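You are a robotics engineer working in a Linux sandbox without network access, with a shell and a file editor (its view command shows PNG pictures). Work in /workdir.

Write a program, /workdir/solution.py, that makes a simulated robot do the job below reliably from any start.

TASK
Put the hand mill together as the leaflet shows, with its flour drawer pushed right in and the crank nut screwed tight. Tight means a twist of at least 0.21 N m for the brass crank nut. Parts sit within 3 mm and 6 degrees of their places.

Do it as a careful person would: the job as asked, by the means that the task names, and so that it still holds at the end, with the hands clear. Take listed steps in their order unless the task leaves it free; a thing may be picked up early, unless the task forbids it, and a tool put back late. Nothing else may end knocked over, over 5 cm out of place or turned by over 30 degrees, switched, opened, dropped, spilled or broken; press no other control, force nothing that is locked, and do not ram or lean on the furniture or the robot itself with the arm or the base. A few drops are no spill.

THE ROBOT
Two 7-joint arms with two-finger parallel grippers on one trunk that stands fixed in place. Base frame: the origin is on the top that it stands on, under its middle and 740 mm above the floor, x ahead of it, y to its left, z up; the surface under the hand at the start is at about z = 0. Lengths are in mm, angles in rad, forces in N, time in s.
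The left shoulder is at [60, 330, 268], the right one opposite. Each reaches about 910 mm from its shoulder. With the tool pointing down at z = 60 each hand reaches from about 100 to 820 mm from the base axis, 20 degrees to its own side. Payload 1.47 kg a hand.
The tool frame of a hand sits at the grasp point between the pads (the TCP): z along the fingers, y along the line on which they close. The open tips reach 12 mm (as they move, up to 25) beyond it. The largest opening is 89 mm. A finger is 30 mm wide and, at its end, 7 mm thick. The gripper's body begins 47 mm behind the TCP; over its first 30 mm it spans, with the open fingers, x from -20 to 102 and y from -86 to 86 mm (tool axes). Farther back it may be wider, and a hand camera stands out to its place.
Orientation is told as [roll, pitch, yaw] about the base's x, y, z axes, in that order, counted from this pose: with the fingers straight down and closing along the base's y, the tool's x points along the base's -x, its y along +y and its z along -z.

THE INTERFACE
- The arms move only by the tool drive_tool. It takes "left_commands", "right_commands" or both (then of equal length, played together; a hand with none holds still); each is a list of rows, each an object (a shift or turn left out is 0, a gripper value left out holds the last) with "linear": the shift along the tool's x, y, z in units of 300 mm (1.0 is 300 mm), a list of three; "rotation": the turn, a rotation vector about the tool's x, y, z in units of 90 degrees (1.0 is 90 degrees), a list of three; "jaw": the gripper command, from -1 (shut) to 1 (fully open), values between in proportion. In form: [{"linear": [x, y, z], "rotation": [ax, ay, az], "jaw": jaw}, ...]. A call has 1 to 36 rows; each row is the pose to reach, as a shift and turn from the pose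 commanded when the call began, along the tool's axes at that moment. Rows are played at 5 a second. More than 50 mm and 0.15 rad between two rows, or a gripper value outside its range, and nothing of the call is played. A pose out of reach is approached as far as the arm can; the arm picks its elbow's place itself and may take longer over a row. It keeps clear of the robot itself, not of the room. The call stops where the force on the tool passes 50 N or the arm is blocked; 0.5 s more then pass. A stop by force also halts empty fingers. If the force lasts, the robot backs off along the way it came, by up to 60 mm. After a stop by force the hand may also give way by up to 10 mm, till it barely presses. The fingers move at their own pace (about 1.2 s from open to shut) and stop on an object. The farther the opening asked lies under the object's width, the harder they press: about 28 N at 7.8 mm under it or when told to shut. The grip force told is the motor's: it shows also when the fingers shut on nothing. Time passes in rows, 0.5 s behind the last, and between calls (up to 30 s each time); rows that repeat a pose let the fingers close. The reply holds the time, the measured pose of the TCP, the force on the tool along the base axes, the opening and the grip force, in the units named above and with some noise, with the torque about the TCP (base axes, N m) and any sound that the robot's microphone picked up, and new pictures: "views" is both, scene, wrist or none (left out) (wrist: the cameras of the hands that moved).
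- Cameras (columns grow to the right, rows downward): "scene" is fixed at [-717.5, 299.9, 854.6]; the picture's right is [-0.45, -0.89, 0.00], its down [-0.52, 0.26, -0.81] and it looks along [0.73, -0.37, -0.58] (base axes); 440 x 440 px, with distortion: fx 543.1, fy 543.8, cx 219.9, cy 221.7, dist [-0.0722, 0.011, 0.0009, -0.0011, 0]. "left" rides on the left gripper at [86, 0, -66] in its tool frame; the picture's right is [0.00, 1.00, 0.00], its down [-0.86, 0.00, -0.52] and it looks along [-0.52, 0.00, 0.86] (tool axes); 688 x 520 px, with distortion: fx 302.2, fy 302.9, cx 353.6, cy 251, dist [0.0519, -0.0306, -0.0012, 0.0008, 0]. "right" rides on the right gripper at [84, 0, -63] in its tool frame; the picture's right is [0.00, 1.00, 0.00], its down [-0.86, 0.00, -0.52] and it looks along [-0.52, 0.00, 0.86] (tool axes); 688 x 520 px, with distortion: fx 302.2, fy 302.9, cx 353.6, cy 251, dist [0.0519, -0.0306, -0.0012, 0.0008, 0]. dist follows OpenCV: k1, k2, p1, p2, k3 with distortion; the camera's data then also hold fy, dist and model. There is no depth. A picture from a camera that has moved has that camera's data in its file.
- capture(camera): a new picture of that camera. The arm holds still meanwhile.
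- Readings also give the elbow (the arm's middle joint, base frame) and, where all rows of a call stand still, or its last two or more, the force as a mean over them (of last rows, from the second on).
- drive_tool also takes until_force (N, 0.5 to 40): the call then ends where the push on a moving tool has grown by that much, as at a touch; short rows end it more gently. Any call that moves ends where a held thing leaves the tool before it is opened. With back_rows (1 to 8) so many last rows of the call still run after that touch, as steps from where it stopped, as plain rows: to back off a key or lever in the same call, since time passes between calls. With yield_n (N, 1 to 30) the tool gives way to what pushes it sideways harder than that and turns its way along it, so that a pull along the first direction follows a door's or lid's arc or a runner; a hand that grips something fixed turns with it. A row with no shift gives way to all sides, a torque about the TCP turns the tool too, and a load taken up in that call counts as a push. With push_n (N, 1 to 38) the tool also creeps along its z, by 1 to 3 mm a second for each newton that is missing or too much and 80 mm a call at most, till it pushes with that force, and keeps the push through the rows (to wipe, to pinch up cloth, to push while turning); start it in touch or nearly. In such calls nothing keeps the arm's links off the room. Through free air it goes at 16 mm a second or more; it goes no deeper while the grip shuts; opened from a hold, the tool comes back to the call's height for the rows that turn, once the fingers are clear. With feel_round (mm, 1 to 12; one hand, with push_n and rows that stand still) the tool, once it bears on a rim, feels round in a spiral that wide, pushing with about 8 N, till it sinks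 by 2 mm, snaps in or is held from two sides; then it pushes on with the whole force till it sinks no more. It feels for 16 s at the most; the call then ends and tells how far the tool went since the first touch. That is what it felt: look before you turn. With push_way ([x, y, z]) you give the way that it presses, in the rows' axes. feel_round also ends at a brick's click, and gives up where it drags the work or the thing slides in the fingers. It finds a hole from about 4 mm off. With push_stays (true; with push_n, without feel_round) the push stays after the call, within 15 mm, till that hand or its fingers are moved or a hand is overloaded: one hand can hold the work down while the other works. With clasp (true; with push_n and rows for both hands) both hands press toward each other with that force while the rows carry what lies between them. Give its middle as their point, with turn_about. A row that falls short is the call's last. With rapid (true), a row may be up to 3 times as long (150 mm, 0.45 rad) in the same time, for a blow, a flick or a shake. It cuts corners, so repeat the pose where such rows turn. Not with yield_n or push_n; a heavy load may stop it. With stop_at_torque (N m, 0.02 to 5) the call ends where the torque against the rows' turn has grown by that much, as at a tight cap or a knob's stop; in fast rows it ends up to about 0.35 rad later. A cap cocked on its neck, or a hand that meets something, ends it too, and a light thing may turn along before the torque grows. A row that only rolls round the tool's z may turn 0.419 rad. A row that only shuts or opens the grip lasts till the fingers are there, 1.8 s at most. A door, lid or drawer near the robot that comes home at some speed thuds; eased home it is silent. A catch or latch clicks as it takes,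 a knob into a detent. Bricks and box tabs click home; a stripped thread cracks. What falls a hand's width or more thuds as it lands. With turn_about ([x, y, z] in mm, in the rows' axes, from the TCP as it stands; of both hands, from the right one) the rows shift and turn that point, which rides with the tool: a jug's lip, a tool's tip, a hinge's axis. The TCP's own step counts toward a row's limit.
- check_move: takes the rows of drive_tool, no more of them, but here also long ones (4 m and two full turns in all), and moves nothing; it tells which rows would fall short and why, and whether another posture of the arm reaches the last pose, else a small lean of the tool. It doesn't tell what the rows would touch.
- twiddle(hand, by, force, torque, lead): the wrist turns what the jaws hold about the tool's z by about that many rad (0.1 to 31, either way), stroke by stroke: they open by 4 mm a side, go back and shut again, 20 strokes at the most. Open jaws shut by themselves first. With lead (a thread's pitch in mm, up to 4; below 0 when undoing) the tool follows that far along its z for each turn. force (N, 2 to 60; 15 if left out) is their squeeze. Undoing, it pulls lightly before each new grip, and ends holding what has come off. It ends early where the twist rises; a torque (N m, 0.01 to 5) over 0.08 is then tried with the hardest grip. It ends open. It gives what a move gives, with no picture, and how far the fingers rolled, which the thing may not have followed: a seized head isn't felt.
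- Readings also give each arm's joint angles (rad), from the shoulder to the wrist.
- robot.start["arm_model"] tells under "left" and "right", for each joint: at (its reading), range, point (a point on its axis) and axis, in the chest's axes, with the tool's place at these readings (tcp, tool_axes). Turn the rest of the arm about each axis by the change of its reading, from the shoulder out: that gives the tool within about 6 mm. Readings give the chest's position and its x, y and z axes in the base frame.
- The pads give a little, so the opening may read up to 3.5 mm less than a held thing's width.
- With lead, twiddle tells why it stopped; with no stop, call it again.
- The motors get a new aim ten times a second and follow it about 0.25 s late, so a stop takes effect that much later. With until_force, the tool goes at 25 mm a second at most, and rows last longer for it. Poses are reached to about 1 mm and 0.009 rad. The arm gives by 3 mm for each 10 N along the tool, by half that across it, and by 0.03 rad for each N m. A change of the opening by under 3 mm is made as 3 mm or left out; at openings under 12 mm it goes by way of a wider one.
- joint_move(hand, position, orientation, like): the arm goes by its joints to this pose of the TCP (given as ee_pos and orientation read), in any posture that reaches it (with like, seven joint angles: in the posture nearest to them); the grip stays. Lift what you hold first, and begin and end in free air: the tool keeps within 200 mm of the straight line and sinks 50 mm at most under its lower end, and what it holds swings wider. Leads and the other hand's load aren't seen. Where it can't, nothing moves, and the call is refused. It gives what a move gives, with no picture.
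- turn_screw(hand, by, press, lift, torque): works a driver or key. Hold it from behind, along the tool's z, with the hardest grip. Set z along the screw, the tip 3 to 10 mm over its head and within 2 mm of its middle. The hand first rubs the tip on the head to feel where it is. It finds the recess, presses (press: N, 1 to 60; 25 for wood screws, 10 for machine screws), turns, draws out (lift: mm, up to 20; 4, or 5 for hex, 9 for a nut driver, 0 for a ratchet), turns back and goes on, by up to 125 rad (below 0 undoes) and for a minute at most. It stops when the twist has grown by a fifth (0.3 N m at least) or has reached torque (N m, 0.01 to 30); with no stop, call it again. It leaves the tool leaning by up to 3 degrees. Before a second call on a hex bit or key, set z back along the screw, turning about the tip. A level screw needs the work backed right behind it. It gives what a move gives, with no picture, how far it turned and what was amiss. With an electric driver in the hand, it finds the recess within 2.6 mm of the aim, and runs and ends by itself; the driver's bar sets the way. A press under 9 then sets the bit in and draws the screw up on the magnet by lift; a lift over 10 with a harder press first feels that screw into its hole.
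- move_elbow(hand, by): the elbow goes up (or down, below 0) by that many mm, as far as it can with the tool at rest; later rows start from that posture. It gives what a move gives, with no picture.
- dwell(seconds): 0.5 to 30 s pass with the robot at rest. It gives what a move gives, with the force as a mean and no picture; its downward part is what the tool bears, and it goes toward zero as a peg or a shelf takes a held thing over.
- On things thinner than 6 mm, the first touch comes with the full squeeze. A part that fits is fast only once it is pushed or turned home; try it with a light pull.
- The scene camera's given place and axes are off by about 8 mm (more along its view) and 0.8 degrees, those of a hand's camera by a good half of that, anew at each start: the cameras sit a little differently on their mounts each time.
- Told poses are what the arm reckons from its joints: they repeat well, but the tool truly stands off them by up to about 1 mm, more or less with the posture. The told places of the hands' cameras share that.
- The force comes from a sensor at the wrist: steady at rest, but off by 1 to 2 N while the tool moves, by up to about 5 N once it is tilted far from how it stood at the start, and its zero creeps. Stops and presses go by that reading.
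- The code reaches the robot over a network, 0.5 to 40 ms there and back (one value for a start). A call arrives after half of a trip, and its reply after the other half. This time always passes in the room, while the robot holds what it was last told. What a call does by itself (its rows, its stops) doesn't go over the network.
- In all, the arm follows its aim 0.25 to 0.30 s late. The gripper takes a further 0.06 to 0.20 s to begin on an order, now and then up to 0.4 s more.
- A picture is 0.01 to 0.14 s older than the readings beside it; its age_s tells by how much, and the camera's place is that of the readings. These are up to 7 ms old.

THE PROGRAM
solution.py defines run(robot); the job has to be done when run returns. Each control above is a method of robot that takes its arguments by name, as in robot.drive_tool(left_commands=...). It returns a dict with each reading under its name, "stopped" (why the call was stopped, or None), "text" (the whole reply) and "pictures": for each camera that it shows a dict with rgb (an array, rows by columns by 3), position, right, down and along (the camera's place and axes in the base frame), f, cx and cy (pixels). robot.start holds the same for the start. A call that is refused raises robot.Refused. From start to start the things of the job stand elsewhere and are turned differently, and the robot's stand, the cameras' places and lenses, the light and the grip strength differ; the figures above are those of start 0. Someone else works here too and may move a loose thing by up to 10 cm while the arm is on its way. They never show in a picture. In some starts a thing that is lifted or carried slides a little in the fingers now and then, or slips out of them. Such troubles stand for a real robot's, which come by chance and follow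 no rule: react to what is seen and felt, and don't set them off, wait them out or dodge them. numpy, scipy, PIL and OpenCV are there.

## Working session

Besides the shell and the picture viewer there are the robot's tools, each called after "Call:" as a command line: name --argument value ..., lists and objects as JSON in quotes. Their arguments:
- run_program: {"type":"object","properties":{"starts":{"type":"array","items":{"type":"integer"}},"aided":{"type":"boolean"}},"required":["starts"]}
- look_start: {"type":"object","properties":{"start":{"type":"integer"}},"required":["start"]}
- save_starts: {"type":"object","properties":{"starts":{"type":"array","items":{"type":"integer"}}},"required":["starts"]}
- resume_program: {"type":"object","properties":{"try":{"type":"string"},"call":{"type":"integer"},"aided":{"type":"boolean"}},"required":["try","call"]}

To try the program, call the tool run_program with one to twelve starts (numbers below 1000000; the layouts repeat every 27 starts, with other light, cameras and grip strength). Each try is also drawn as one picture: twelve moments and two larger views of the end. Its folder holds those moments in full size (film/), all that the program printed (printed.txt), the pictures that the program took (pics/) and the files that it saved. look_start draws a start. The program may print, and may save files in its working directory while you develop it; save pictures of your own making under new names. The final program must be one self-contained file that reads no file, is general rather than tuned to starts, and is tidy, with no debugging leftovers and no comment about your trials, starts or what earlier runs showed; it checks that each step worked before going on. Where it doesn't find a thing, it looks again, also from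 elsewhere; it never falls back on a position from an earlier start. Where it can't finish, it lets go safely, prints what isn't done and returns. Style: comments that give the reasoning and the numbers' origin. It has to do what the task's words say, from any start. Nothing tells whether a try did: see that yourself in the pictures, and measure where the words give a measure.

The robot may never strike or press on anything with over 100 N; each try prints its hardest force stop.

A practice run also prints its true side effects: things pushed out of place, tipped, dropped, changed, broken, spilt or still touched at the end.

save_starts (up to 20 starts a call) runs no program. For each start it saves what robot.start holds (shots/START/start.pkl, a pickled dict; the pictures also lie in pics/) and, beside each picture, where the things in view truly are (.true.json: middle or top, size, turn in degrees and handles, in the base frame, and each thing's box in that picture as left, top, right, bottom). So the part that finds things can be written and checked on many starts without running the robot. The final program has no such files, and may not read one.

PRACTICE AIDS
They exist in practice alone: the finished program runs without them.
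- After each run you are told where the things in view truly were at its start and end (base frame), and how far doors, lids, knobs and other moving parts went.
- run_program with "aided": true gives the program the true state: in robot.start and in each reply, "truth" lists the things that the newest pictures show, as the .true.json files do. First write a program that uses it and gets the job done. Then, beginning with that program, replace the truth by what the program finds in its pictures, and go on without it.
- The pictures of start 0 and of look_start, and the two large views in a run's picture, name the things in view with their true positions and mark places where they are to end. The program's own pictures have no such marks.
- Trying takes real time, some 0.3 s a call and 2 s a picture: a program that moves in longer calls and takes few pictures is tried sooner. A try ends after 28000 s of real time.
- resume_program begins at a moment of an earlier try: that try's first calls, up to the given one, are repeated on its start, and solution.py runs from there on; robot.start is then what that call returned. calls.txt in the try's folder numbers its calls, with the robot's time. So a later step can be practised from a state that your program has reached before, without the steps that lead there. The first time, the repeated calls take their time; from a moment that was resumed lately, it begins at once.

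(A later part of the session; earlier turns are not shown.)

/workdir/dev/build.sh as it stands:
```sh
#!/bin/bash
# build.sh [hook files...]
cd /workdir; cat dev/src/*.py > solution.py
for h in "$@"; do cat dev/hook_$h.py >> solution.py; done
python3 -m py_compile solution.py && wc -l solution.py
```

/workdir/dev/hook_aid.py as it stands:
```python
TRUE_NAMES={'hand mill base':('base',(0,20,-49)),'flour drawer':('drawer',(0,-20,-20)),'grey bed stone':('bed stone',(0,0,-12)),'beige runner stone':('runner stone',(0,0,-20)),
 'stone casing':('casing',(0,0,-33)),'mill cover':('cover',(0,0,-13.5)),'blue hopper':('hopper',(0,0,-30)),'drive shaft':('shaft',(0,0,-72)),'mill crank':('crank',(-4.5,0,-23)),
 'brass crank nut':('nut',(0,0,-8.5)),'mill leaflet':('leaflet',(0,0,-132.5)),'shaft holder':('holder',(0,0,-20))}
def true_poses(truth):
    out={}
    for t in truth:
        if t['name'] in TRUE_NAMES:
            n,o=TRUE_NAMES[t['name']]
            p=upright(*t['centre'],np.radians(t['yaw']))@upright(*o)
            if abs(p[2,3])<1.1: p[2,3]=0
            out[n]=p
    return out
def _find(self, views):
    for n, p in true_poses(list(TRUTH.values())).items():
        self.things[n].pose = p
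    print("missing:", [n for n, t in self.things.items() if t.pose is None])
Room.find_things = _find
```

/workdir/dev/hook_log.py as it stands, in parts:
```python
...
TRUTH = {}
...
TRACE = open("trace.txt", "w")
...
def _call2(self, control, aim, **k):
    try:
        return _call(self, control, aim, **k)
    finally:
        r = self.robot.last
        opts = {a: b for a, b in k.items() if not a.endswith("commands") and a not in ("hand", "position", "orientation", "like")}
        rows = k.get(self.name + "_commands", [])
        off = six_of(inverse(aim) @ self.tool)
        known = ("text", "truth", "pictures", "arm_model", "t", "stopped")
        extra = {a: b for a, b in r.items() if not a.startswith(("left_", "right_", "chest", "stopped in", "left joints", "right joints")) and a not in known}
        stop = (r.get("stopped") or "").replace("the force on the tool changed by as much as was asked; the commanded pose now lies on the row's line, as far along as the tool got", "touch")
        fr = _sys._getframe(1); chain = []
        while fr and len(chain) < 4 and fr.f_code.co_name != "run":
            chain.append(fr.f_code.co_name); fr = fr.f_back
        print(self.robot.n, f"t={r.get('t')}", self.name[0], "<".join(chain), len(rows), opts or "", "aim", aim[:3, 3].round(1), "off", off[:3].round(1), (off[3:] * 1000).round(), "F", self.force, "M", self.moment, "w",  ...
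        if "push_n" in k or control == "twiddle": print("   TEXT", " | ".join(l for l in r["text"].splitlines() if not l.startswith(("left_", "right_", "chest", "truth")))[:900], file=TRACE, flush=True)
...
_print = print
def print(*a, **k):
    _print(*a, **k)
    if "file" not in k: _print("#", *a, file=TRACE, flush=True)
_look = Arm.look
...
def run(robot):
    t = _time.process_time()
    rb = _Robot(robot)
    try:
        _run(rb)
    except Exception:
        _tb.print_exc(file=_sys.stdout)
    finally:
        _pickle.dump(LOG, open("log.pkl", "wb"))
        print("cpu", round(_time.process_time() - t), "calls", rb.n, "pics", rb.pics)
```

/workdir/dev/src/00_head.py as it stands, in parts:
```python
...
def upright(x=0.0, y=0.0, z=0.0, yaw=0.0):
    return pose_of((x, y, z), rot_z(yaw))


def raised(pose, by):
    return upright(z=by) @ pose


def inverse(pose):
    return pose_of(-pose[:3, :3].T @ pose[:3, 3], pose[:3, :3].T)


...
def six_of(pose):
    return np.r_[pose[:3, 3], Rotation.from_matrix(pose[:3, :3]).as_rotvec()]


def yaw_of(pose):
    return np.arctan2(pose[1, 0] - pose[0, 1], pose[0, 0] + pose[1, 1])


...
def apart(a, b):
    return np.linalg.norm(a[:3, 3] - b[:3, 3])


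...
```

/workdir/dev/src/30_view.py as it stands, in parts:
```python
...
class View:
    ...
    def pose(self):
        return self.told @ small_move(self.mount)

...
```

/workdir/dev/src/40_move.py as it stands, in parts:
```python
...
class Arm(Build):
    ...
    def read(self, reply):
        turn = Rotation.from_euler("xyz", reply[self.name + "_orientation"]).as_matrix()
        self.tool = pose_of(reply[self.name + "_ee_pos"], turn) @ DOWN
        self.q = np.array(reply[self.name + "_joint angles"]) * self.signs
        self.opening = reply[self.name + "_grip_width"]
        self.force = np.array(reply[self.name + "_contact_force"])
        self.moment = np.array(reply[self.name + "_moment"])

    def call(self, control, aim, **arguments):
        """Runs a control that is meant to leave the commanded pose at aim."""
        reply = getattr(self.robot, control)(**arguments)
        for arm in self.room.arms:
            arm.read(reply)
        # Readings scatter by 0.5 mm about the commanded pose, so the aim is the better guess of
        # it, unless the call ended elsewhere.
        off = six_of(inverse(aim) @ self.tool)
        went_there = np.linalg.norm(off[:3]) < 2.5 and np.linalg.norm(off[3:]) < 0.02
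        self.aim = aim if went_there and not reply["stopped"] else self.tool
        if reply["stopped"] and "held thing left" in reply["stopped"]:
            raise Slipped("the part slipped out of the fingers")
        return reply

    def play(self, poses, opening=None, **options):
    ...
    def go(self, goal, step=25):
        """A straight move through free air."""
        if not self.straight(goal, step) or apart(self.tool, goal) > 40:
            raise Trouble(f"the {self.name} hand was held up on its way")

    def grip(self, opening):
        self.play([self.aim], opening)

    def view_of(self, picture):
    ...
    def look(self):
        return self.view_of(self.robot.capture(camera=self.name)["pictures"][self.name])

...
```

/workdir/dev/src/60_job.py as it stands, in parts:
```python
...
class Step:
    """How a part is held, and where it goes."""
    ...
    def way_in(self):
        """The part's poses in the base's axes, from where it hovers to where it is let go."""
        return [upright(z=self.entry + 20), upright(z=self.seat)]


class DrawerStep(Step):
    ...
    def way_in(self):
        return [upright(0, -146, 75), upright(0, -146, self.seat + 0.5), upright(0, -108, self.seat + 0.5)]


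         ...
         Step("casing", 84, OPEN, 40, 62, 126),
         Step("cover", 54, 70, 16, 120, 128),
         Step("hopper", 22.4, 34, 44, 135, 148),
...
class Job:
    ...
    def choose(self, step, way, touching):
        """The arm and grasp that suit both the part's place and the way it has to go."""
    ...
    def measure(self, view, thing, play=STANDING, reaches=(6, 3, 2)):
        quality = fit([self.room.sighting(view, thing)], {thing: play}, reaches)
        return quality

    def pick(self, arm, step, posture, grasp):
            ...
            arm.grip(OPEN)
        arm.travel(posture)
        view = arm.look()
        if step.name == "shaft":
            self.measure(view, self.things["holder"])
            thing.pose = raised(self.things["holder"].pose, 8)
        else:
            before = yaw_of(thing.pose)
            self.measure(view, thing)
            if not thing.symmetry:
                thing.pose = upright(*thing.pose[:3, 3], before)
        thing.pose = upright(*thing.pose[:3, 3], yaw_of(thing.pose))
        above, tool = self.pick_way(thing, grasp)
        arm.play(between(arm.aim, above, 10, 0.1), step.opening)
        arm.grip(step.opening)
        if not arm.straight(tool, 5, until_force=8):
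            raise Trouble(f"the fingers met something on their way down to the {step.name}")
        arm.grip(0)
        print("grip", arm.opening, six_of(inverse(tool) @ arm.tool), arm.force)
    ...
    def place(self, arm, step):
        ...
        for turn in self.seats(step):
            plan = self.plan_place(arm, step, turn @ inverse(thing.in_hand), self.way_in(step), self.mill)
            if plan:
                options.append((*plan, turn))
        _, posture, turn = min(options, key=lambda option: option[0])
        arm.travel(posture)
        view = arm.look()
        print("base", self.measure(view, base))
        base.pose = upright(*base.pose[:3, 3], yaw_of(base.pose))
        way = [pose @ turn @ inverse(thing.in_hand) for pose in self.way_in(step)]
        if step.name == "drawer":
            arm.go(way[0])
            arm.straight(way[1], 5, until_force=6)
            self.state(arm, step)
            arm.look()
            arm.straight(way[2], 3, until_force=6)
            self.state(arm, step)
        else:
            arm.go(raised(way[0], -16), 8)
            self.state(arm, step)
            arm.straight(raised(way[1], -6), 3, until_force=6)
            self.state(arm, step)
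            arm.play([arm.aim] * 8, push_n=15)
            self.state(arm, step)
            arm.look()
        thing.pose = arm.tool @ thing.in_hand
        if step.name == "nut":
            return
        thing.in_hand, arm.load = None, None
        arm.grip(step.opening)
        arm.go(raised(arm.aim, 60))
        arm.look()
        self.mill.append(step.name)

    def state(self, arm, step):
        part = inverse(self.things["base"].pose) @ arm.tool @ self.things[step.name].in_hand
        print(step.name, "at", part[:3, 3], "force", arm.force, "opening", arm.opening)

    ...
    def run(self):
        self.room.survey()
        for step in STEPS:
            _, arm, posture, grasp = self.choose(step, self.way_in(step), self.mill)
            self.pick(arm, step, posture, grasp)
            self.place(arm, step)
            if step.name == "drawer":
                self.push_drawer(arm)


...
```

Call:
run_program --starts '[9]' --aided true

```text
start 9: the program ran to its end; ended at 92 s after 58 calls; force stops 0; side effects: none; picture: runs/010_start9/film.png
truly, at the start (base frame, mm): hand mill base middle [299.0, -250.0, 49.0], turned 135.0 degrees; flour drawer middle [198.0, -143.0, 20.0], turned -58.0 degrees; grey bed stone middle [566.0, -430.0, 12.0], turned 84.0 degrees; beige runner stone middle [458.0, -95.0, 20.0], turned 157.0 degrees; stone casing middle [320.0, 22.0, 33.0], turned -45.0 degrees; mill cover middle [117.0, -49.0, 14.0], turned 48.0 degrees; blue hopper middle [563.0, -215.0, 30.0], turned -41.0 degrees; drive shaft middle [743.0, -299.0, 80.0], turned -57.0 degrees; mill crank middle [304.0, 154.0, 23.0], turned 37.0 degrees; brass crank nut middle [710.0, -432.0, 9.0], turned -179.0 degrees; mill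 leaflet middle [628.0, 38.0, 133.0], turned -46.0 degrees; shaft holder middle [743.0, -299.0, 20.0], turned -57.0 degrees
truly, at the end (base frame, mm): hand mill base middle [299.0, -250.0, 49.0], turned 135.0 degrees; flour drawer middle [321.0, -229.0, 35.0], turned 135.0 degrees; grey bed stone middle [629.0, -363.0, 12.0], turned 80.0 degrees; beige runner stone middle [458.0, -95.0, 20.0], turned 157.0 degrees; stone casing middle [320.0, 22.0, 33.0], turned -45.0 degrees; mill cover middle [117.0, -49.0, 14.0], turned 48.0 degrees; blue hopper middle [563.0, -215.0, 30.0], turned -41.0 degrees; drive shaft middle [743.0, -299.0, 80.0], turned -57.0 degrees; mill crank middle [304.0, 154.0, 23.0], turned 37.0 degrees; brass crank nut middle [710.0, -432.0, 9.0], turned -179.0 degrees; shaft holder middle [743.0, -299.0, 20.0], turned -57.0 degrees
missing: []
grip 56.0 [-0.28 -0.14 -0.11  0.   -0.    0.  ] [-0.1  0.   0.2]
lifted [ 0.1  0.  -0.3]
base 0.9135802469135802
drawer at [  -0.73 -145.83   15.98] force [0.2 0.7 1.8] opening 56.0
drawer at [  -0.82 -109.72   16.23] force [1.4 1.1 3.3] opening 56.0
pushed [  -0.63 -114.84   50.52] [0.9 0.8 0. ]
grip 0.0 [-0.27 -0.17  0.09  0.   -0.    0.  ] [-0.1 -0.4  0.1]
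Traceback (most recent call last):
  File "solution.py", line 1333, in run
    _run(rb)
    ~~~~^^^^
  File "solution.py", line 1269, in run
    Job(robot).run()
    ~~~~~~~~~~~~~~^^
  File "solution.py", line 1262, in run
    self.pick(arm, step, posture, grasp)
    ~~~~~~~~~^^^^^^^^^^^^^^^^^^^^^^^^^^^
  File "solution.py", line 1189, in pick
    raise Trouble(f"the fingers did not close on the {step.name}")
<run_path>.Trouble: the fingers did not close on the bed stone
cpu 2 calls 58 pics 15
```

```bash
cd /workdir; cat > dev/lg.py <<'E'
import pickle,sys,glob
run=glob.glob(f'/workdir/runs/{int(sys.argv[1]):03d}_*')[0]
L=pickle.load(open(run+'/log.pkl','rb')); last={}
for e in L:
    ch=[]
    for t in e['truth'] or []:
        v=(t['centre'],t['yaw'],t['tilt'])
        if last.get(t['name'],v)!=v: ch.append(f"{t['name']} {v}")
        last[t['name']]=v
    if ch or len(sys.argv)>2: print(e['call'],e['arm'],e['where'],e['tool'][:3,3].round(),*ch)
E
python3 dev/lg.py 10 all | tail -8; sed -n '18,60p' runs/010_start9/trace.txt | cut -c1-220
```

```text
17 left look_round [340. 240. 334.]
22 left pick [ 202. -141.  110.]
27 left pick [ 202. -141.   30.]
32 left place [ 374. -174.  105.] flour drawer ([377.0, -170.0, 95.0], 135.0, 0)
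35 left place [ 375. -174.   45.] flour drawer ([378.0, -171.0, 35.0], 135.0, 0)
39 left place [ 348. -200.  103.] flour drawer ([353.0, -196.0, 35.0], 135.0, 0)
46 left push_drawer [ 398. -150.  109.] flour drawer ([321.0, -229.0, 35.0], 135.0, 0)
54 right pick [ 561. -426.  109.]
26 t=38.8 l play<grip<pick 1  aim [ 201.5 -140.9   29.7] off [-0.3 -0.1 -0.1] [ 4. -2.  3.] F [-0.1  0.   0.2] M [-0.01 -0.03  0.01] w 56.0  
# grip 56.0 [-0.28 -0.14 -0.11  0.   -0.    0.  ] [-0.1  0.   0.2]
28 t=40.6 l play<straight<go<pick 6  aim [ 201.5 -140.9   74.7] off [ 0.1 -0.1 -0.5] [ 5. -2.  3.] F [ 0.  -0.1 -0.3] M [ 0.03 -0.01 -0.01] w 56.0  
29 t=41.5 l play<straight<go<pick 2  aim [ 201.5 -140.9  110. ] off [ 0.2  0.4 -0.1] [ 4. -2.  3.] F [ 0.1  0.  -0.3] M [0.01 0.01 0.  ] w 56.0  
# lifted [ 0.1  0.  -0.3]
30 t=45.9 l leg<<genexpr><travel<place 0  aim [ 373.7 -173.   134.7] off [-0.4 -0.1 -0.4] [ 0. -1.  5.] F [ 0.4  0.2 -0.8] M [-0.03  0.07  0.  ] w 56.0  
31 t=46.7 l leg<<genexpr><travel<place 0  aim [ 373.7 -173.   104.7] off [-0.5  0.2 -0.5] [-2. -1.  5.] F [ 0.3 -0.1 -0.3] M [0.01 0.05 0.  ] w 56.0  
# base 0.9135802469135802
33 t=47.6 l play<straight<go<place 1  aim [ 374.8 -173.5  103.7] off [ 0.1  0.3 -0.1] [ 0. -1.  4.] F [-0.1  0.1 -0.6] M [ 0.   -0.01  0.  ] w 56.0  
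34 t=50.7 l play<straight<place 13 {'until_force': 6} aim [ 374.8 -173.5   43.2] off [-0.1  0.6 -1.5] [ 0. -3.  4.] F [0.2 0.7 1.8] M [-0.09  0.07  0.  ] w 56.0  
# drawer at [  -0.73 -145.83   15.98] force [0.2 0.7 1.8] opening 56.0
36 t=54.0 l play<straight<place 13 {'until_force': 6} aim [ 348.  -200.4   43.2] off [ 1.7  0.7 -1.7] [0. 0. 4.] F [1.4 1.1 3.3] M [ 0.01  0.05 -0.03] w 56.0  
# drawer at [  -0.82 -109.72   16.23] force [1.4 1.1 3.3] opening 56.0
37 t=55.8 l play<grip<place 1  aim [ 349.7 -199.7   44.9] off [-0.2 -0.2  0.1] [0. 0. 0.] F [-0.2  0.2 -0.3] M [-0.03 -0.03  0.01] w 72.0  
38 t=56.9 l play<straight<go<place 3  aim [ 349.7 -199.7  104.9] off [-1.5 -0.6  2. ] [0. 0. 1.] F [-0.3  0.2  0. ] M [-0.02 -0.03  0.  ] w 72.0  
40 t=59.1 l play<grip<push_drawer 1  aim [ 348.2 -200.3  102.9] off [ 0.   0.3 -0.2] [-0. -0. -1.] F [ 0.2  0.  -0.2] M [0.01 0.04 0.  ] w 0.0  
41 t=60.3 l play<straight<go<push_drawer 3  aim [ 397.5 -150.6  109. ] off [-0.8 -1.1  0.3] [ 1. -1. -5.] F [ 0.3  0.  -0.1] M [0.01 0.05 0.  ] w 0.0  
42 t=63.3 l play<straight<push_drawer 12 {'until_force': 6} aim [ 397.5 -150.6   49. ] off [-0.4 -1.1 -0. ] [ 1. -0. -7.] F [0.2 0.  0.3] M [ 0.01  0.03 -0.01] w 0.0  
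43 t=67.6 l play<straight<push_drawer 17 {'until_force': 6} aim [ 362.2 -186.    49. ] off [ 4.8  0.6 -0.5] [ -0.   4. -12.] F [0.9 0.8 0. ] M [-0.05  0.02  0.01] w 0.0 stopped in row 17 (left hand): touch 
# pushed [  -0.63 -114.84   50.52] [0.9 0.8 0. ]
44 t=68.5 l play<straight<go<push_drawer 2  aim [ 397.5 -150.6   49. ] off [-0.  -0.7  0.3] [ 5. -7.  4.] F [-0.1 -0.1 -0.3] M [ 0.02 -0.01  0.  ] w 0.0  
45 t=69.7 l play<straight<go<push_drawer 3  aim [ 397.5 -150.6  109. ] off [ 0.6 -0.7  0.3] [ 0. -5.  6.] F [ 0.  -0.2 -0.6] M [0.04 0.   0.  ] w 0.0  
47 t=72.4 l leg<<genexpr><travel<make_way_for 0  aim [345.5 165.6 370.7] off [ 0.3 -0.3 -0. ] [-5. -4.  0.] F [ 0.   0.4 -0.2] M [-0.05  0.    0.  ] w 0.0  
48 t=73.6 l leg<<genexpr><travel<make_way_for 0  aim [240.1 262.8 391.9] off [ 0.1 -0.2  0. ] [ 0.  0. -2.] F [0.  0.2 0. ] M [-0.01  0.   -0.01] w 0.0  
49 t=75.9 l leg<leg<<genexpr><travel 0  aim [154.6 444.5 409.3] off [ 0.5 -0.2  0.2] [-4. -4. -7.] F [0.2 0.1 0. ] M [-0.01  0.03  0.01] w 0.0  
50 t=78.1 l leg<leg<<genexpr><travel 0  aim [  1.6 415.1 421.2] off [-0.3  0.2  0.3] [ 2.  3. -1.] F [0.2 0.5 0. ] M [-0.08  0.03  0.  ] w 0.0  
51 t=79.6 l leg<<genexpr><travel<make_way_for 0  aim [-39.1 602.5 335. ] off [-0.1  0.  -0.1] [ 0. -2.  0.] F [ 0.2  0.4 -0.3] M [-0.05  0.05  0.01] w 0.0  
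52 t=81.9 r leg<leg<<genexpr><travel 0  aim [ 329.5 -651.6  250.3] off [-0.9  1.3  0.3] [-2.  1.  0.] F [ 0.  -0.1  0.1] M [0.02 0.   0.01] w 88.8  
53 t=83.5 r leg<leg<<genexpr><travel 0  aim [ 562.  -427.3  110. ] off [-0.7 -1.3  0.6] [ 0. -5.  1.] F [0.  0.6 0.7] M [-0.08  0.    0.  ] w 88.8  
55 t=85.6 r play<pick 1  aim [ 564.9 -429.2  110. ] off [ 0.  -0.1 -0.1] [ 0. -2.  3.] F [-0.3 -0.2  0.1] M [ 0.03 -0.04  0.01] w 73.9  
56 t=86.4 r play<grip<pick 1  aim [ 564.9 -429.2  110. ] off [-0.1 -0.   0.1] [ 0. -2.  4.] F [-0.3 -0.4 -0.1] M [ 0.07 -0.04  0.01] w 73.9  
57 t=90.2 r play<straight<pick 16 {'until_force': 8} aim [ 564.9 -429.2   32.1] off [-0.3 -0.2  0.1] [ 0. -3.  4.] F [-0.1 -0.2  0.2] M [0.03 0.   0.01] w 73.9  
58 t=91.9 r play<grip<pick 1  aim [ 564.9 -429.2   32.1] off [-0.3 -0.2  0.1] [ 0. -3.  4.] F [-0.1 -0.4  0.1] M [0.06 0.   0.01] w 0.0  
# grip 0.0 [-0.27 -0.17  0.09  0.   -0.    0.  ] [-0.1 -0.4  0.1]
# cpu 2 calls 58 pics 15
```

```bash
cd /workdir; python3 - <<'E'
p='/workdir/dev/src/40_move.py'
s=open(p).read()
a=s.index("        # Readings scatter by 0.5 mm"); b=s.index('        if reply["stopped"] and "held thing left"')
s=s[:a]+'''        # Readings scatter by up to 1.5 mm about the commanded pose, so the aim is the better guess
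        # of it, unless the call ended elsewhere. A touch puts the tool off it, too.
        off = six_of(inverse(aim) @ self.tool)
        went_there = np.linalg.norm(off[:3]) < 2 and np.linalg.norm(off[3:]) < 0.02
        if reply["stopped"] or "push_n" in arguments:
            self.aim = self.tool
        else:
            self.aim = aim if went_there or "until_force" in arguments else self.tool
'''+s[b:]
s=s.replace('''        self.play([self.aim], opening)
''','''        aim = self.aim
        self.play([aim], opening)
        self.aim = aim
''')
s=s.replace("apart(self.tool, goal) > 40","apart(self.tool, goal) > 12")
open(p,'w').write(s)
p='/workdir/dev/src/60_job.py'
s=open(p).read()
s=s.replace('''            _, arm, posture, grasp = self.choose(step, self.way_in(step), self.mill)
            self.pick(arm, step, posture, grasp)
''','''            for attempt in range(3):
                _, arm, posture, grasp = self.choose(step, self.way_in(step), self.mill)
                try:
                    self.pick(arm, step, posture, grasp)
                    break
                except Trouble as trouble:
                    print(trouble)
                    arm.grip(step.opening)
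                    arm.go(raised(arm.aim, 120))
                    self.room.find_things([arm.look()])
''')
open(p,'w').write(s)
p='/workdir/dev/hook_aid.py'
s=open(p).read()
s=s.replace("        self.things[n].pose = p\n","        if self.things[n].pose is None or apart(p, self.things[n].pose) > 6: self.things[n].pose = p\n")
open(p,'w').write(s)
E
dev/build.sh log aid
```

```text
1368 solution.py
```

Call:
run_program --starts '[16]' --aided true

```text
start 16: the program ran to its end; ended at 225 s after 159 calls; force stops 0; side effects: none; picture: runs/011_start16/film.png
truly, at the start (base frame, mm): hand mill base middle [216.0, -122.0, 49.0], turned -162.0 degrees; flour drawer middle [247.0, 192.0, 20.0], turned 10.0 degrees; grey bed stone middle [384.0, -185.0, 12.0], turned 127.0 degrees; beige runner stone middle [373.0, -314.0, 20.0], turned -5.0 degrees; stone casing middle [457.0, 184.0, 33.0], turned -87.0 degrees; mill cover middle [449.0, 409.0, 14.0], turned 18.0 degrees; blue hopper middle [432.0, -42.0, 30.0], turned -58.0 degrees; drive shaft middle [483.0, -352.0, 80.0], turned -76.0 degrees; mill crank middle [601.0, 356.0, 23.0], turned 5.0 degrees; brass crank nut middle [508.0, -244.0, 9.0], turned 22.0 degrees; mill leaflet middle [652.0, 30.0, 133.0], turned -92.0 degrees; shaft holder middle [483.0, -352.0, 20.0], turned -76.0 degrees
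truly, at the end (base frame, mm): hand mill base middle [216.0, -122.0, 49.0], turned -162.0 degrees; flour drawer middle [206.0, -94.0, 35.0], turned -162.0 degrees; beige runner stone middle [221.0, -141.0, 106.0], turned 18.0 degrees; stone casing middle [222.0, -142.0, 95.0], turned -111.0 degrees; mill cover middle [222.0, -142.0, 135.0], turned -99.0 degrees; blue hopper middle [326.0, -107.0, 33.0], turned -66.0 degrees; drive shaft middle [483.0, -352.0, 80.0], turned -76.0 degrees; mill crank middle [601.0, 356.0, 23.0], turned 5.0 degrees; brass crank nut middle [508.0, -244.0, 9.0], turned 22.0 degrees; mill leaflet middle [652.0, 30.0, 133.0], turned -92.0 degrees; shaft holder middle [483.0, -352.0, 20.0], turned -76.0 degrees
 [ 0.   0.4 -1.1] opening 57.2
bed stone at [-0.39  0.11 65.35] force [-0.1  0.3  0.5] opening 57.2
bed stone at [-0.17  0.8  65.45] force [-1.1  3.4 10.8] opening 57.2
grip 57.6 [-0.   -0.62 -0.02  0.   -0.   -0.  ] [ 0.2 -0.1  0.1]
lifted [ 0.1  0.3 -2.4]
base 0.8617886178861789
runner stone at [ -0.14   0.33 102.25] force [-0.4  0.3 -1.7] opening 57.6
runner stone at [-0.49  0.32 87.75] force [ 0.7 -0.7 -1.4] opening 57.6
runner stone at [-0.41  0.86 87.65] force [-0.5  6.5 13. ] opening 57.6
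grip 84.1 [ 0.22  0.05  0.1  -0.   -0.    0.  ] [ 0.1 -0.3  0.4]
lifted [ 0.2  0.1 -1. ]
base 0.948905109489051
casing at [  0.03  -0.18 129.61] force [-0.3  0.3 -0.7] opening 84.1
casing at [-0.12  0.75 63.51] force [-0.6  0.4  0.8] opening 84.1
casing at [-0.21  1.56 63.41] force [-1.7  4.5 13.9] opening 84.1
grip 53.6 [-0.33  0.46  0.09  0.   -0.    0.  ] [0.  0.1 0.7]
lifted [ 0.2  0.3 -0.1]
base 0.9649122807017544
cover at [  0.19  -0.09 132.  ] force [0.1 0.3 0. ] opening 53.6
cover at [ -0.08   0.64 122.3 ] force [-0.1 -0.1  1. ] opening 53.6
cover at [ -0.05   1.69 121.81] force [-1.   4.2 13.7] opening 53.6
grip 22.0 [-0.19  0.07 -0.05  0.   -0.    0.  ] [0.3 0.  0.4]
the part slipped out of the fingers
missing: []
grip 21.6 [ 0.27 -0.13  0.05  0.   -0.    0.  ] [0.2 0.1 0. ]
lifted [ 0.4  0.  -1. ]
Traceback (most recent call last):
  File "solution.py", line 1346, in run
    _run(rb)
    ~~~~^^^^
  File "solution.py", line 1282, in run
    Job(robot).run()
    ~~~~~~~~~~~~~~^^
  File "solution.py", line 1276, in run
    self.place(arm, step)
    ~~~~~~~~~~^^^^^^^^^^^
  File "solution.py", line 1216, in place
    arm.travel(posture)
    ~~~~~~~~~~^^^^^^^^^
  File "solution.py", line 918, in travel
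    if route and all(self.leg(a, b) for a, b in zip(route, route[1:])):
                 ~~~^^^^^^^^^^^^^^^^^^^^^^^^^^^^^^^^^^^^^^^^^^^^^^^^^^
  File "solution.py", line 918, in <genexpr>
    if route and all(self.leg(a, b) for a, b in zip(route, route[1:])):
                     ~~~~~~~~^^^^^^
  File "solution.py", line 934, in leg
    reply = self.call("joint_move", tool, hand=self.name, position=tool[:3, 3].tolist(),
  File "solution.py", line 1311, in _call2
    return _call(self, control, aim, **k)
  File "solution.py", line 848, in call
    raise Slipped("the part slipped out of the fingers")
<run_path>.Slipped: the part slipped out of the fingers
cpu 5 calls 159 pics 39
```

```bash
cd /workdir; python3 dev/lg.py 11; grep -n "" runs/011_start16/trace.txt | sed -n '/bed stone at/,$p' | cut -d: -f2- | cut -c1-200 | awk 'NR<10 || /TEXT/ && n++<1' ; tail -26 runs/011_start16/trace.txt | cut -c1-250
```

```text
30 right place [181. -19. 105.] flour drawer ([182.0, -19.0, 95.0], -162.0, 0)
33 right place [182. -20.  45.] flour drawer ([182.0, -20.0, 35.0], -161.0, 0)
37 right place [194. -57. 104.] flour drawer ([194.0, -57.0, 35.0], -161.0, 0)
44 right push_drawer [171.   9. 108.] flour drawer ([206.0, -94.0, 35.0], -162.0, 0)
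58 left pick [ 384. -185.   32.] grey bed stone ([383.0, -185.0, 12.0], 127.0, 0)
63 left place [ 222. -142.  149.] grey bed stone ([222.0, -141.0, 127.0], 109.0, 0)
67 left place [ 222. -142.   96.] grey bed stone ([222.0, -142.0, 74.0], 108.0, 0)
84 left place [ 221. -141.  142.] beige runner stone ([220.0, -140.0, 136.0], 18.0, 0)
88 left place [ 222. -142.  112.] beige runner stone ([221.0, -142.0, 106.0], 18.0, 0)
91 left place [ 221. -141.  164.] beige runner stone ([221.0, -141.0, 106.0], 18.0, 0)
104 left place [ 222. -142.  198.] stone casing ([221.0, -142.0, 177.0], -112.0, 0)
108 left place [ 222. -142.  116.] stone casing ([222.0, -142.0, 95.0], -112.0, 0)
119 left pick [450. 409.  38.] mill cover ([450.0, 409.0, 14.0], 18.0, 0)
124 left place [ 222. -140.  185.] mill cover ([222.0, -140.0, 161.0], -100.0, 0)
128 left place [ 222. -142.  158.] stone casing ([222.0, -142.0, 95.0], -111.0, 0) mill cover ([222.0, -143.0, 134.0], -99.0, 0)
131 left place [ 222. -141.  210.] mill cover ([222.0, -142.0, 135.0], -99.0, 0)
144 right pick [432. -41.  69.] blue hopper ([432.0, -41.0, 30.0], -58.0, 0)
148 right run [431. -42. 227.] blue hopper ([430.0, -41.0, 30.0], -61.0, 0)
156 right pick [432. -41.  69.] blue hopper ([431.0, -41.0, 30.0], -61.0, 0)
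# bed stone at [  0.09   0.2  101.65] force [ 0.   0.4 -1.1] opening 57.2
65 t=97.6 l play<straight<place 16 {'until_force': 6} aim [ 221.6 -141.4   86.7] off [ 0.1 -0.4 -9.4] [-0.  2.  1.] F [-0.1  0.3  0.5] M [-0.03 -0.02 -0.02] w 57.2 stopped in row 15 (left hand): touch
# bed stone at [-0.39  0.11 65.35] force [-0.1  0.3  0.5] opening 57.2
66 t=99.8 l play<place 8 {'push_n': 15} aim [ 222.  -141.3   96. ] off [ 0.7  0.2 -0.1] [0. 1. 0.] F [-1.1  3.4 10.8] M [0.11 0.02 0.01] w 57.2  
   TEXT t: 99.8 | left joints allow a turn about the tool's z of: [3.665, -3.665]
# bed stone at [-0.17  0.8  65.45] force [-1.1  3.4 10.8] opening 57.2
68 t=101.8 l play<grip<place 1  aim [ 222.  -142.    96.1] off [-0.2 -0.1 -0. ] [-0. -1. -0.] F [-0.4  0.2  0.2] M [-0.02 -0.05 -0.01] w 73.6  
69 t=102.9 l play<straight<go<place 3  aim [ 222.  -142.   156.1] off [-0.7  0.3  6.3] [-0. -1. -0.] F [-0.1  0.3  0.1] M [-0.03  0.   -0.01] w 73.6  
71 t=104.2 l play<grip<pick 1  aim [ 221.5 -141.5  149.8] off [-0.1 -0.   0.2] [0. 0. 0.] F [0.  0.1 0. ] M [-0.01  0.01 -0.01] w 88.7  
   TEXT t: 126.9 | left joints allow a turn about the tool's z of: [4.014, -2.793]
135 t=192.1 l leg<leg<leg<<genexpr> 0  aim [ 60.  620.1 335. ] off [-0.6  0.  -0.1] [-2.  2. -2.] F [0.2 0.2 0.3] M [-0.03  0.03 -0.03] w 69.7  
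136 t=194.1 r play<grip<pick 1  aim [  60.  -619.9  335. ] off [-0.5  0.2  0. ] [-2.  0. -2.] F [0.5 0.  0.1] M [-0.01  0.08  0.01] w 88.4  
137 t=196.8 r leg<leg<<genexpr><travel 0  aim [ 415.9 -504.2  250.4] off [-0.1  1.5 -0.7] [ 0.  1. -2.] F [ 0.4 -0.1  0. ] M [0.02 0.05 0.  ] w 88.4  
138 t=199.4 r leg<leg<<genexpr><travel 0  aim [430.5 -42.1 129. ] off [-0.   0.7 -0.6] [ 0. -2.  2.] F [ 0.3 -0.1  0.1] M [0.01 0.04 0.  ] w 88.4  
140 t=201.5 r play<pick 1  aim [431.9 -41.1 129. ] off [ 0.1 -0.6  0.3] [ 0. -2.  2.] F [ 0.2 -0.2 -0.1] M [ 0.02  0.03 -0.01] w 34.0  
141 t=202.3 r play<grip<pick 1  aim [431.9 -41.1 129. ] off [-0.  -0.4  0.3] [ 0. -2.  2.] F [ 0.3 -0.2 -0.2] M [0.02 0.04 0.  ] w 34.0  
142 t=205.4 r play<straight<pick 13 {'until_force': 8} aim [431.9 -41.1  69. ] off [-0.2  0.2  0.1] [ 0. -2.  2.] F [ 0.2 -0.2  0.1] M [0.03 0.02 0.  ] w 34.0  
143 t=206.7 r play<grip<pick 1  aim [431.9 -41.1  69. ] off [-0.2  0.1 -0. ] [ 0. -2.  2.] F [0.3 0.  0.4] M [ 0.01  0.04 -0.01] w 22.0  
# grip 22.0 [-0.19  0.07 -0.05  0.   -0.    0.  ] [0.3 0.  0.4]
145 t=208.2 r play<straight<go<pick 6  aim [431.9 -41.1 114. ] off [-0.3  0.3  7.2] [2. 0. 1.] F [ 0.2  0.  -0.1] M [0.   0.03 0.  ] w 0.0 stopped in row 6 (right hand): the held thing left the tool; the commanded pose is now the measured one 
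# the part slipped out of the fingers
146 t=209.5 r play<grip 1  aim [431.8 -41.6 106.8] off [-0.1 -0.   0. ] [0. 0. 0.] F [ 0.3  0.  -0.2] M [0.   0.04 0.  ] w 34.0  
147 t=211.1 r play<straight<go 5  aim [431.8 -41.6 226.8] off [-0.5 -0.1 -0.5] [0. 0. 1.] F [ 0.1  0.  -0.4] M [0.01 0.01 0.01] w 34.0  
# missing: []
149 t=212.9 r play<grip<pick 1  aim [431.8 -41.6 226.8] off [-0.3 -0.2 -0.3] [0. 0. 0.] F [ 0.1 -0.1 -0.3] M [0.02 0.01 0.  ] w 88.7  
150 t=213.9 r leg<<genexpr><travel<pick 0  aim [431.9 -41.1 129. ] off [-0.4  0.1 -0.1] [ 0. -3.  2.] F [ 0.4  0.  -0.2] M [0.   0.05 0.01] w 88.7  
152 t=215.5 r play<pick 1  aim [431.9 -41.1 129. ] off [-0.5  0.   0.1] [ 0. -2.  2.] F [ 0.4  0.  -0.1] M [0.   0.05 0.01] w 34.0  
153 t=216.2 r play<grip<pick 1  aim [431.9 -41.1 129. ] off [-0.4  0.1  0.1] [ 0. -2.  2.] F [ 0.5  0.  -0.2] M [0.   0.07 0.01] w 34.0  
154 t=219.4 r play<straight<pick 13 {'until_force': 8} aim [431.9 -41.1  69. ] off [ 0.3 -0.1 -0. ] [ 0. -2.  2.] F [0.7 0.1 0. ] M [-0.01  0.08  0.  ] w 34.0  
155 t=220.5 r play<grip<pick 1  aim [431.9 -41.1  69. ] off [ 0.3 -0.1  0.1] [ 0. -2.  2.] F [0.2 0.1 0. ] M [0.   0.06 0.01] w 21.6  
# grip 21.6 [ 0.27 -0.13  0.05  0.   -0.    0.  ] [0.2 0.1 0. ]
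157 t=222.3 r play<straight<go<pick 6  aim [431.9 -41.1 114. ] off [-0.2 -0.2 -0.3] [ 2. -2.  2.] F [ 0.2 -0.1 -1.1] M [0.02 0.03 0.  ] w 21.6  
158 t=223.0 r play<straight<go<pick 1  aim [431.9 -41.1 129. ] off [-1.  -0.2  0.5] [ 2. -2.  2.] F [ 0.4  0.  -1. ] M [-0.01  0.05  0.  ] w 21.6  
# lifted [ 0.4  0.  -1. ]
159 t=224.8 r leg<<genexpr><travel<place 0  aim [287.  -85.7 259.4] off [16.1 -4.9  5.5] [  5.  24. -30.] F [0.2 0.  0.1] M [0.   0.03 0.01] w 0.0 stopped (right hand): the held thing left the tool; the commanded pose is now the measured one {'stoppe
# cpu 5 calls 159 pics 39
```

View /workdir/runs/011_start16/film.png

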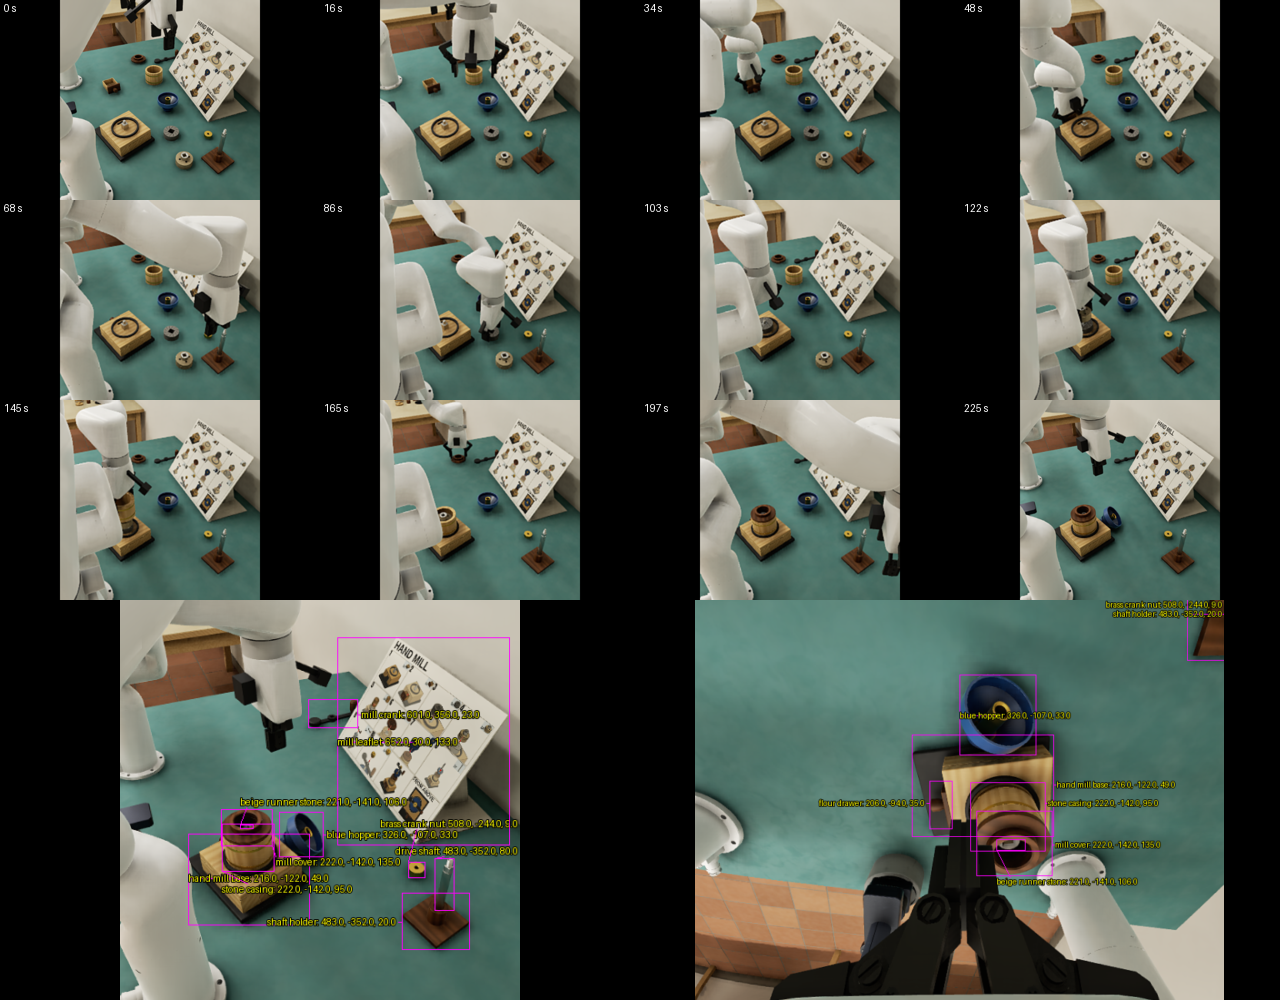

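```bash
cd /workdir; python3 - <<'E'
p='/workdir/dev/src/60_job.py'
s=open(p).read()
a=s.index("            for attempt in range(3):"); b=s.index('            if step.name == "drawer":\n                self.push_drawer')
s=s[:a]+'''            for attempt in range(5):
                _, arm, posture, grasp = self.choose(step, self.way_in(step), self.mill)
                try:
                    self.pick(arm, step, posture, grasp)
                    self.place(arm, step)
                    break
                except Trouble as trouble:
                    print(step.name, trouble)
                    self.things[step.name].in_hand = arm.load = None
                    arm.grip(step.opening)
                    arm.go(raised(arm.aim, max(30, 200 - arm.aim[2, 3])))
                    self.room.find_things([arm.look()])
'''+s[b:]
s=s.replace('''        if step.name == "nut":
            return
''','''        if step.name == "nut":
            for k in range(3):
                reply = arm.call("twiddle", arm.aim, hand=arm.name, by=15, force=15, torque=0.3, lead=1.25)
                self.state(arm, step)
                arm.look()
                if reply["stopped"]:
                    break
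''')
s=s.replace('''        base.pose = upright(*base.pose[:3, 3], yaw_of(base.pose))''','''        base.pose = upright(*base.pose[:2, 3], 0, yaw_of(base.pose))''')
s=s.replace('''            self.measure(view, thing)
            if not thing.symmetry:''','''            self.measure(view, thing)
            thing.pose[2, 3] = 0
            if not thing.symmetry:''')
s=s.replace('''Step("cover", 54, 70, 16, 120, 128)''','''Step("cover", 54, 70, 16, 121, 128)''')
open(p,'w').write(s)
p='/workdir/dev/hook_aid.py'
s=open(p).read()
s=s.replace("def _find(self, views):\n","def _find(self, views):\n    for t in TRUTH.values():\n        if t['tilt'] > 8: print('TILTED', t); raise RuntimeError('tilted')\n")
open(p,'w').write(s)
p='/workdir/dev/hook_log.py'
s=open(p).read()
s=s.replace('''    _print(*a, **k)
    if "file" not in k: _print("#", *a, file=TRACE, flush=True)''','''    if "file" in k or not QUIET or a[0] == "cpu": _print(*a, **k)
    if "file" not in k: _print("#", *a, file=TRACE, flush=True)
QUIET = True''')
s=s.replace("_tb.print_exc(file=_sys.stdout)","_tb.print_exc(file=TRACE); _print(_tb.format_exc().splitlines()[-1])")
s=s.replace('"stopped in", ','"stopped ", ')
open(p,'w').write(s)
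E
dev/build.sh log aid
```

```text
1378 solution.py
```

Call:
run_program --starts '[2,3,5,9]' --aided true

```text
start 2: the program ran to its end; ended at 483 s after 219 calls; force stops 0; side effects: none; picture: runs/012_start2/film.png
truly, at the start (base frame, mm): hand mill base middle [291.0, -352.0, 49.0], turned -21.0 degrees; flour drawer middle [332.0, -118.0, 20.0], turned 40.0 degrees; grey bed stone middle [522.0, -375.0, 12.0], turned 47.0 degrees; beige runner stone middle [429.0, -99.0, 20.0], turned 130.0 degrees; stone casing middle [381.0, 11.0, 33.0], turned -62.0 degrees; mill cover middle [137.0, -67.0, 14.0], turned -28.0 degrees; blue hopper middle [482.0, -252.0, 30.0], turned 116.0 degrees; drive shaft middle [649.0, -240.0, 80.0], turned -22.0 degrees; mill crank middle [360.0, 200.0, 23.0], turned -88.0 degrees; brass crank nut middle [637.0, -358.0, 9.0], turned -39.0 degrees; mill leaflet middle [674.0, -21.0, 133.0], turned -47.0 degrees; shaft holder middle [649.0, -240.0, 20.0], turned -22.0 degrees
truly, at the end (base frame, mm): hand mill base middle [291.0, -352.0, 49.0], turned -21.0 degrees; flour drawer middle [281.0, -380.0, 35.0], turned -21.0 degrees; grey bed stone middle [298.0, -334.0, 74.0], turned 159.0 degrees; beige runner stone middle [298.0, -333.0, 106.0], turned -146.0 degrees; stone casing middle [299.0, -334.0, 95.0], turned -90.0 degrees; mill cover middle [299.0, -333.0, 135.0], turned 25.0 degrees; blue hopper middle [299.0, -333.0, 164.0], turned 139.0 degrees; drive shaft middle [299.0, -333.0, 182.0], turned 31.0 degrees; mill crank middle [303.0, -331.0, 251.0], turned 31.0 degrees; brass crank nut middle [299.0, -333.0, 248.0], turned 3.0 degrees
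cpu 5 calls 219 pics 57

start 3: the program ran to its end; ended at 19 s after 16 calls; force stops 0; side effects: none; picture: runs/012_start3/film.png
truly, at the start (base frame, mm): hand mill base middle [447.0, -132.0, 49.0], turned -135.0 degrees; flour drawer middle [137.0, -83.0, 20.0], turned -50.0 degrees; grey bed stone middle [424.0, -434.0, 12.0], turned 27.0 degrees; beige runner stone middle [332.0, -374.0, 20.0], turned 31.0 degrees; stone casing middle [336.0, 171.0, 33.0], turned 153.0 degrees; mill cover middle [234.0, -252.0, 14.0], turned -101.0 degrees; blue hopper middle [387.0, -268.0, 30.0], turned -129.0 degrees; drive shaft middle [590.0, -253.0, 80.0], turned -67.0 degrees; mill crank middle [241.0, 88.0, 23.0], turned 138.0 degrees; brass crank nut middle [571.0, -422.0, 9.0], turned 105.0 degrees; mill leaflet middle [617.0, 18.0, 133.0], turned -38.0 degrees; shaft holder middle [590.0, -253.0, 20.0], turned -67.0 degrees
truly, at the end (base frame, mm): hand mill base middle [447.0, -132.0, 49.0], turned -135.0 degrees; flour drawer middle [137.0, -83.0, 20.0], turned -50.0 degrees; grey bed stone middle [424.0, -434.0, 12.0], turned 27.0 degrees; beige runner stone middle [332.0, -374.0, 20.0], turned 31.0 degrees; stone casing middle [336.0, 171.0, 33.0], turned 153.0 degrees; mill cover middle [234.0, -252.0, 14.0], turned -101.0 degrees; blue hopper middle [387.0, -268.0, 30.0], turned -129.0 degrees; drive shaft middle [590.0, -253.0, 80.0], turned -67.0 degrees; mill crank middle [241.0, 88.0, 23.0], turned 138.0 degrees; brass crank nut middle [571.0, -422.0, 9.0], turned 105.0 degrees; shaft holder middle [590.0, -253.0, 20.0], turned -67.0 degrees; mill leaflet middle [617.0, 18.0, 133.0], turned -38.0 degrees
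TypeError: cannot unpack non-iterable NoneType object
cpu 1 calls 16 pics 8

start 5: the program ran to its end; ended at 214 s after 111 calls; force stops 0; side effects: none; picture: runs/012_start5/film.png
truly, at the start (base frame, mm): hand mill base middle [393.0, -355.0, 49.0], turned 53.0 degrees; flour drawer middle [365.0, -145.0, 20.0], turned 141.0 degrees; grey bed stone middle [621.0, -371.0, 12.0], turned 1.0 degrees; beige runner stone middle [223.0, -299.0, 20.0], turned -69.0 degrees; stone casing middle [332.0, 29.0, 33.0], turned 50.0 degrees; mill cover middle [105.0, 110.0, 14.0], turned 9.0 degrees; blue hopper middle [552.0, -268.0, 30.0], turned -43.0 degrees; drive shaft middle [707.0, -301.0, 80.0], turned -59.0 degrees; mill crank middle [258.0, 254.0, 23.0], turned -56.0 degrees; brass crank nut middle [476.0, -176.0, 9.0], turned -67.0 degrees; mill leaflet middle [623.0, 28.0, 133.0], turned -44.0 degrees
truly, at the end (base frame, mm): hand mill base middle [393.0, -355.0, 49.0], turned 53.0 degrees; flour drawer middle [417.0, -373.0, 35.0], turned 53.0 degrees; grey bed stone middle [377.0, -342.0, 74.0], turned -38.0 degrees; beige runner stone middle [320.0, -25.0, 29.0], turned 112.0 degrees; stone casing middle [335.0, 39.0, 33.0], turned 48.0 degrees; mill cover middle [105.0, 110.0, 14.0], turned 9.0 degrees; blue hopper middle [552.0, -268.0, 30.0], turned -43.0 degrees; drive shaft middle [707.0, -301.0, 80.0], turned -59.0 degrees; mill crank middle [258.0, 254.0, 23.0], turned -56.0 degrees; brass crank nut middle [481.0, -172.0, 9.0], turned -68.0 degrees; shaft holder middle [707.0, -301.0, 20.0], turned -59.0 degrees; mill leaflet middle [623.0, 28.0, 133.0], turned -44.0 degrees
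RuntimeError: tilted
cpu 70 calls 111 pics 28

start 9: the program ran to its end; ended at 502 s after 234 calls; force stops 0; side effects: none; picture: runs/012_start9/film.png
truly, at the start (base frame, mm): hand mill base middle [299.0, -250.0, 49.0], turned 135.0 degrees; flour drawer middle [198.0, -143.0, 20.0], turned -58.0 degrees; grey bed stone middle [566.0, -430.0, 12.0], turned 84.0 degrees; beige runner stone middle [458.0, -95.0, 20.0], turned 157.0 degrees; stone casing middle [320.0, 22.0, 33.0], turned -45.0 degrees; mill cover middle [117.0, -49.0, 14.0], turned 48.0 degrees; blue hopper middle [563.0, -215.0, 30.0], turned -41.0 degrees; drive shaft middle [743.0, -299.0, 80.0], turned -57.0 degrees; mill crank middle [304.0, 154.0, 23.0], turned 37.0 degrees; brass crank nut middle [710.0, -432.0, 9.0], turned -179.0 degrees; mill leaflet middle [628.0, 38.0, 133.0], turned -46.0 degrees; shaft holder middle [743.0, -299.0, 20.0], turned -57.0 degrees
truly, at the end (base frame, mm): hand mill base middle [299.0, -250.0, 49.0], turned 135.0 degrees; flour drawer middle [320.0, -229.0, 35.0], turned 135.0 degrees; beige runner stone middle [285.0, -264.0, 106.0], turned 78.0 degrees; stone casing middle [285.0, -264.0, 95.0], turned -88.0 degrees; mill cover middle [285.0, -263.0, 135.0], turned 45.0 degrees; blue hopper middle [285.0, -263.0, 164.0], turned -56.0 degrees; drive shaft middle [285.0, -263.0, 182.0], turned -105.0 degrees; mill crank middle [286.0, -259.0, 251.0], turned 75.0 degrees; brass crank nut middle [285.0, -263.0, 248.0], turned 101.0 degrees
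cpu 7 calls 234 pics 57
```

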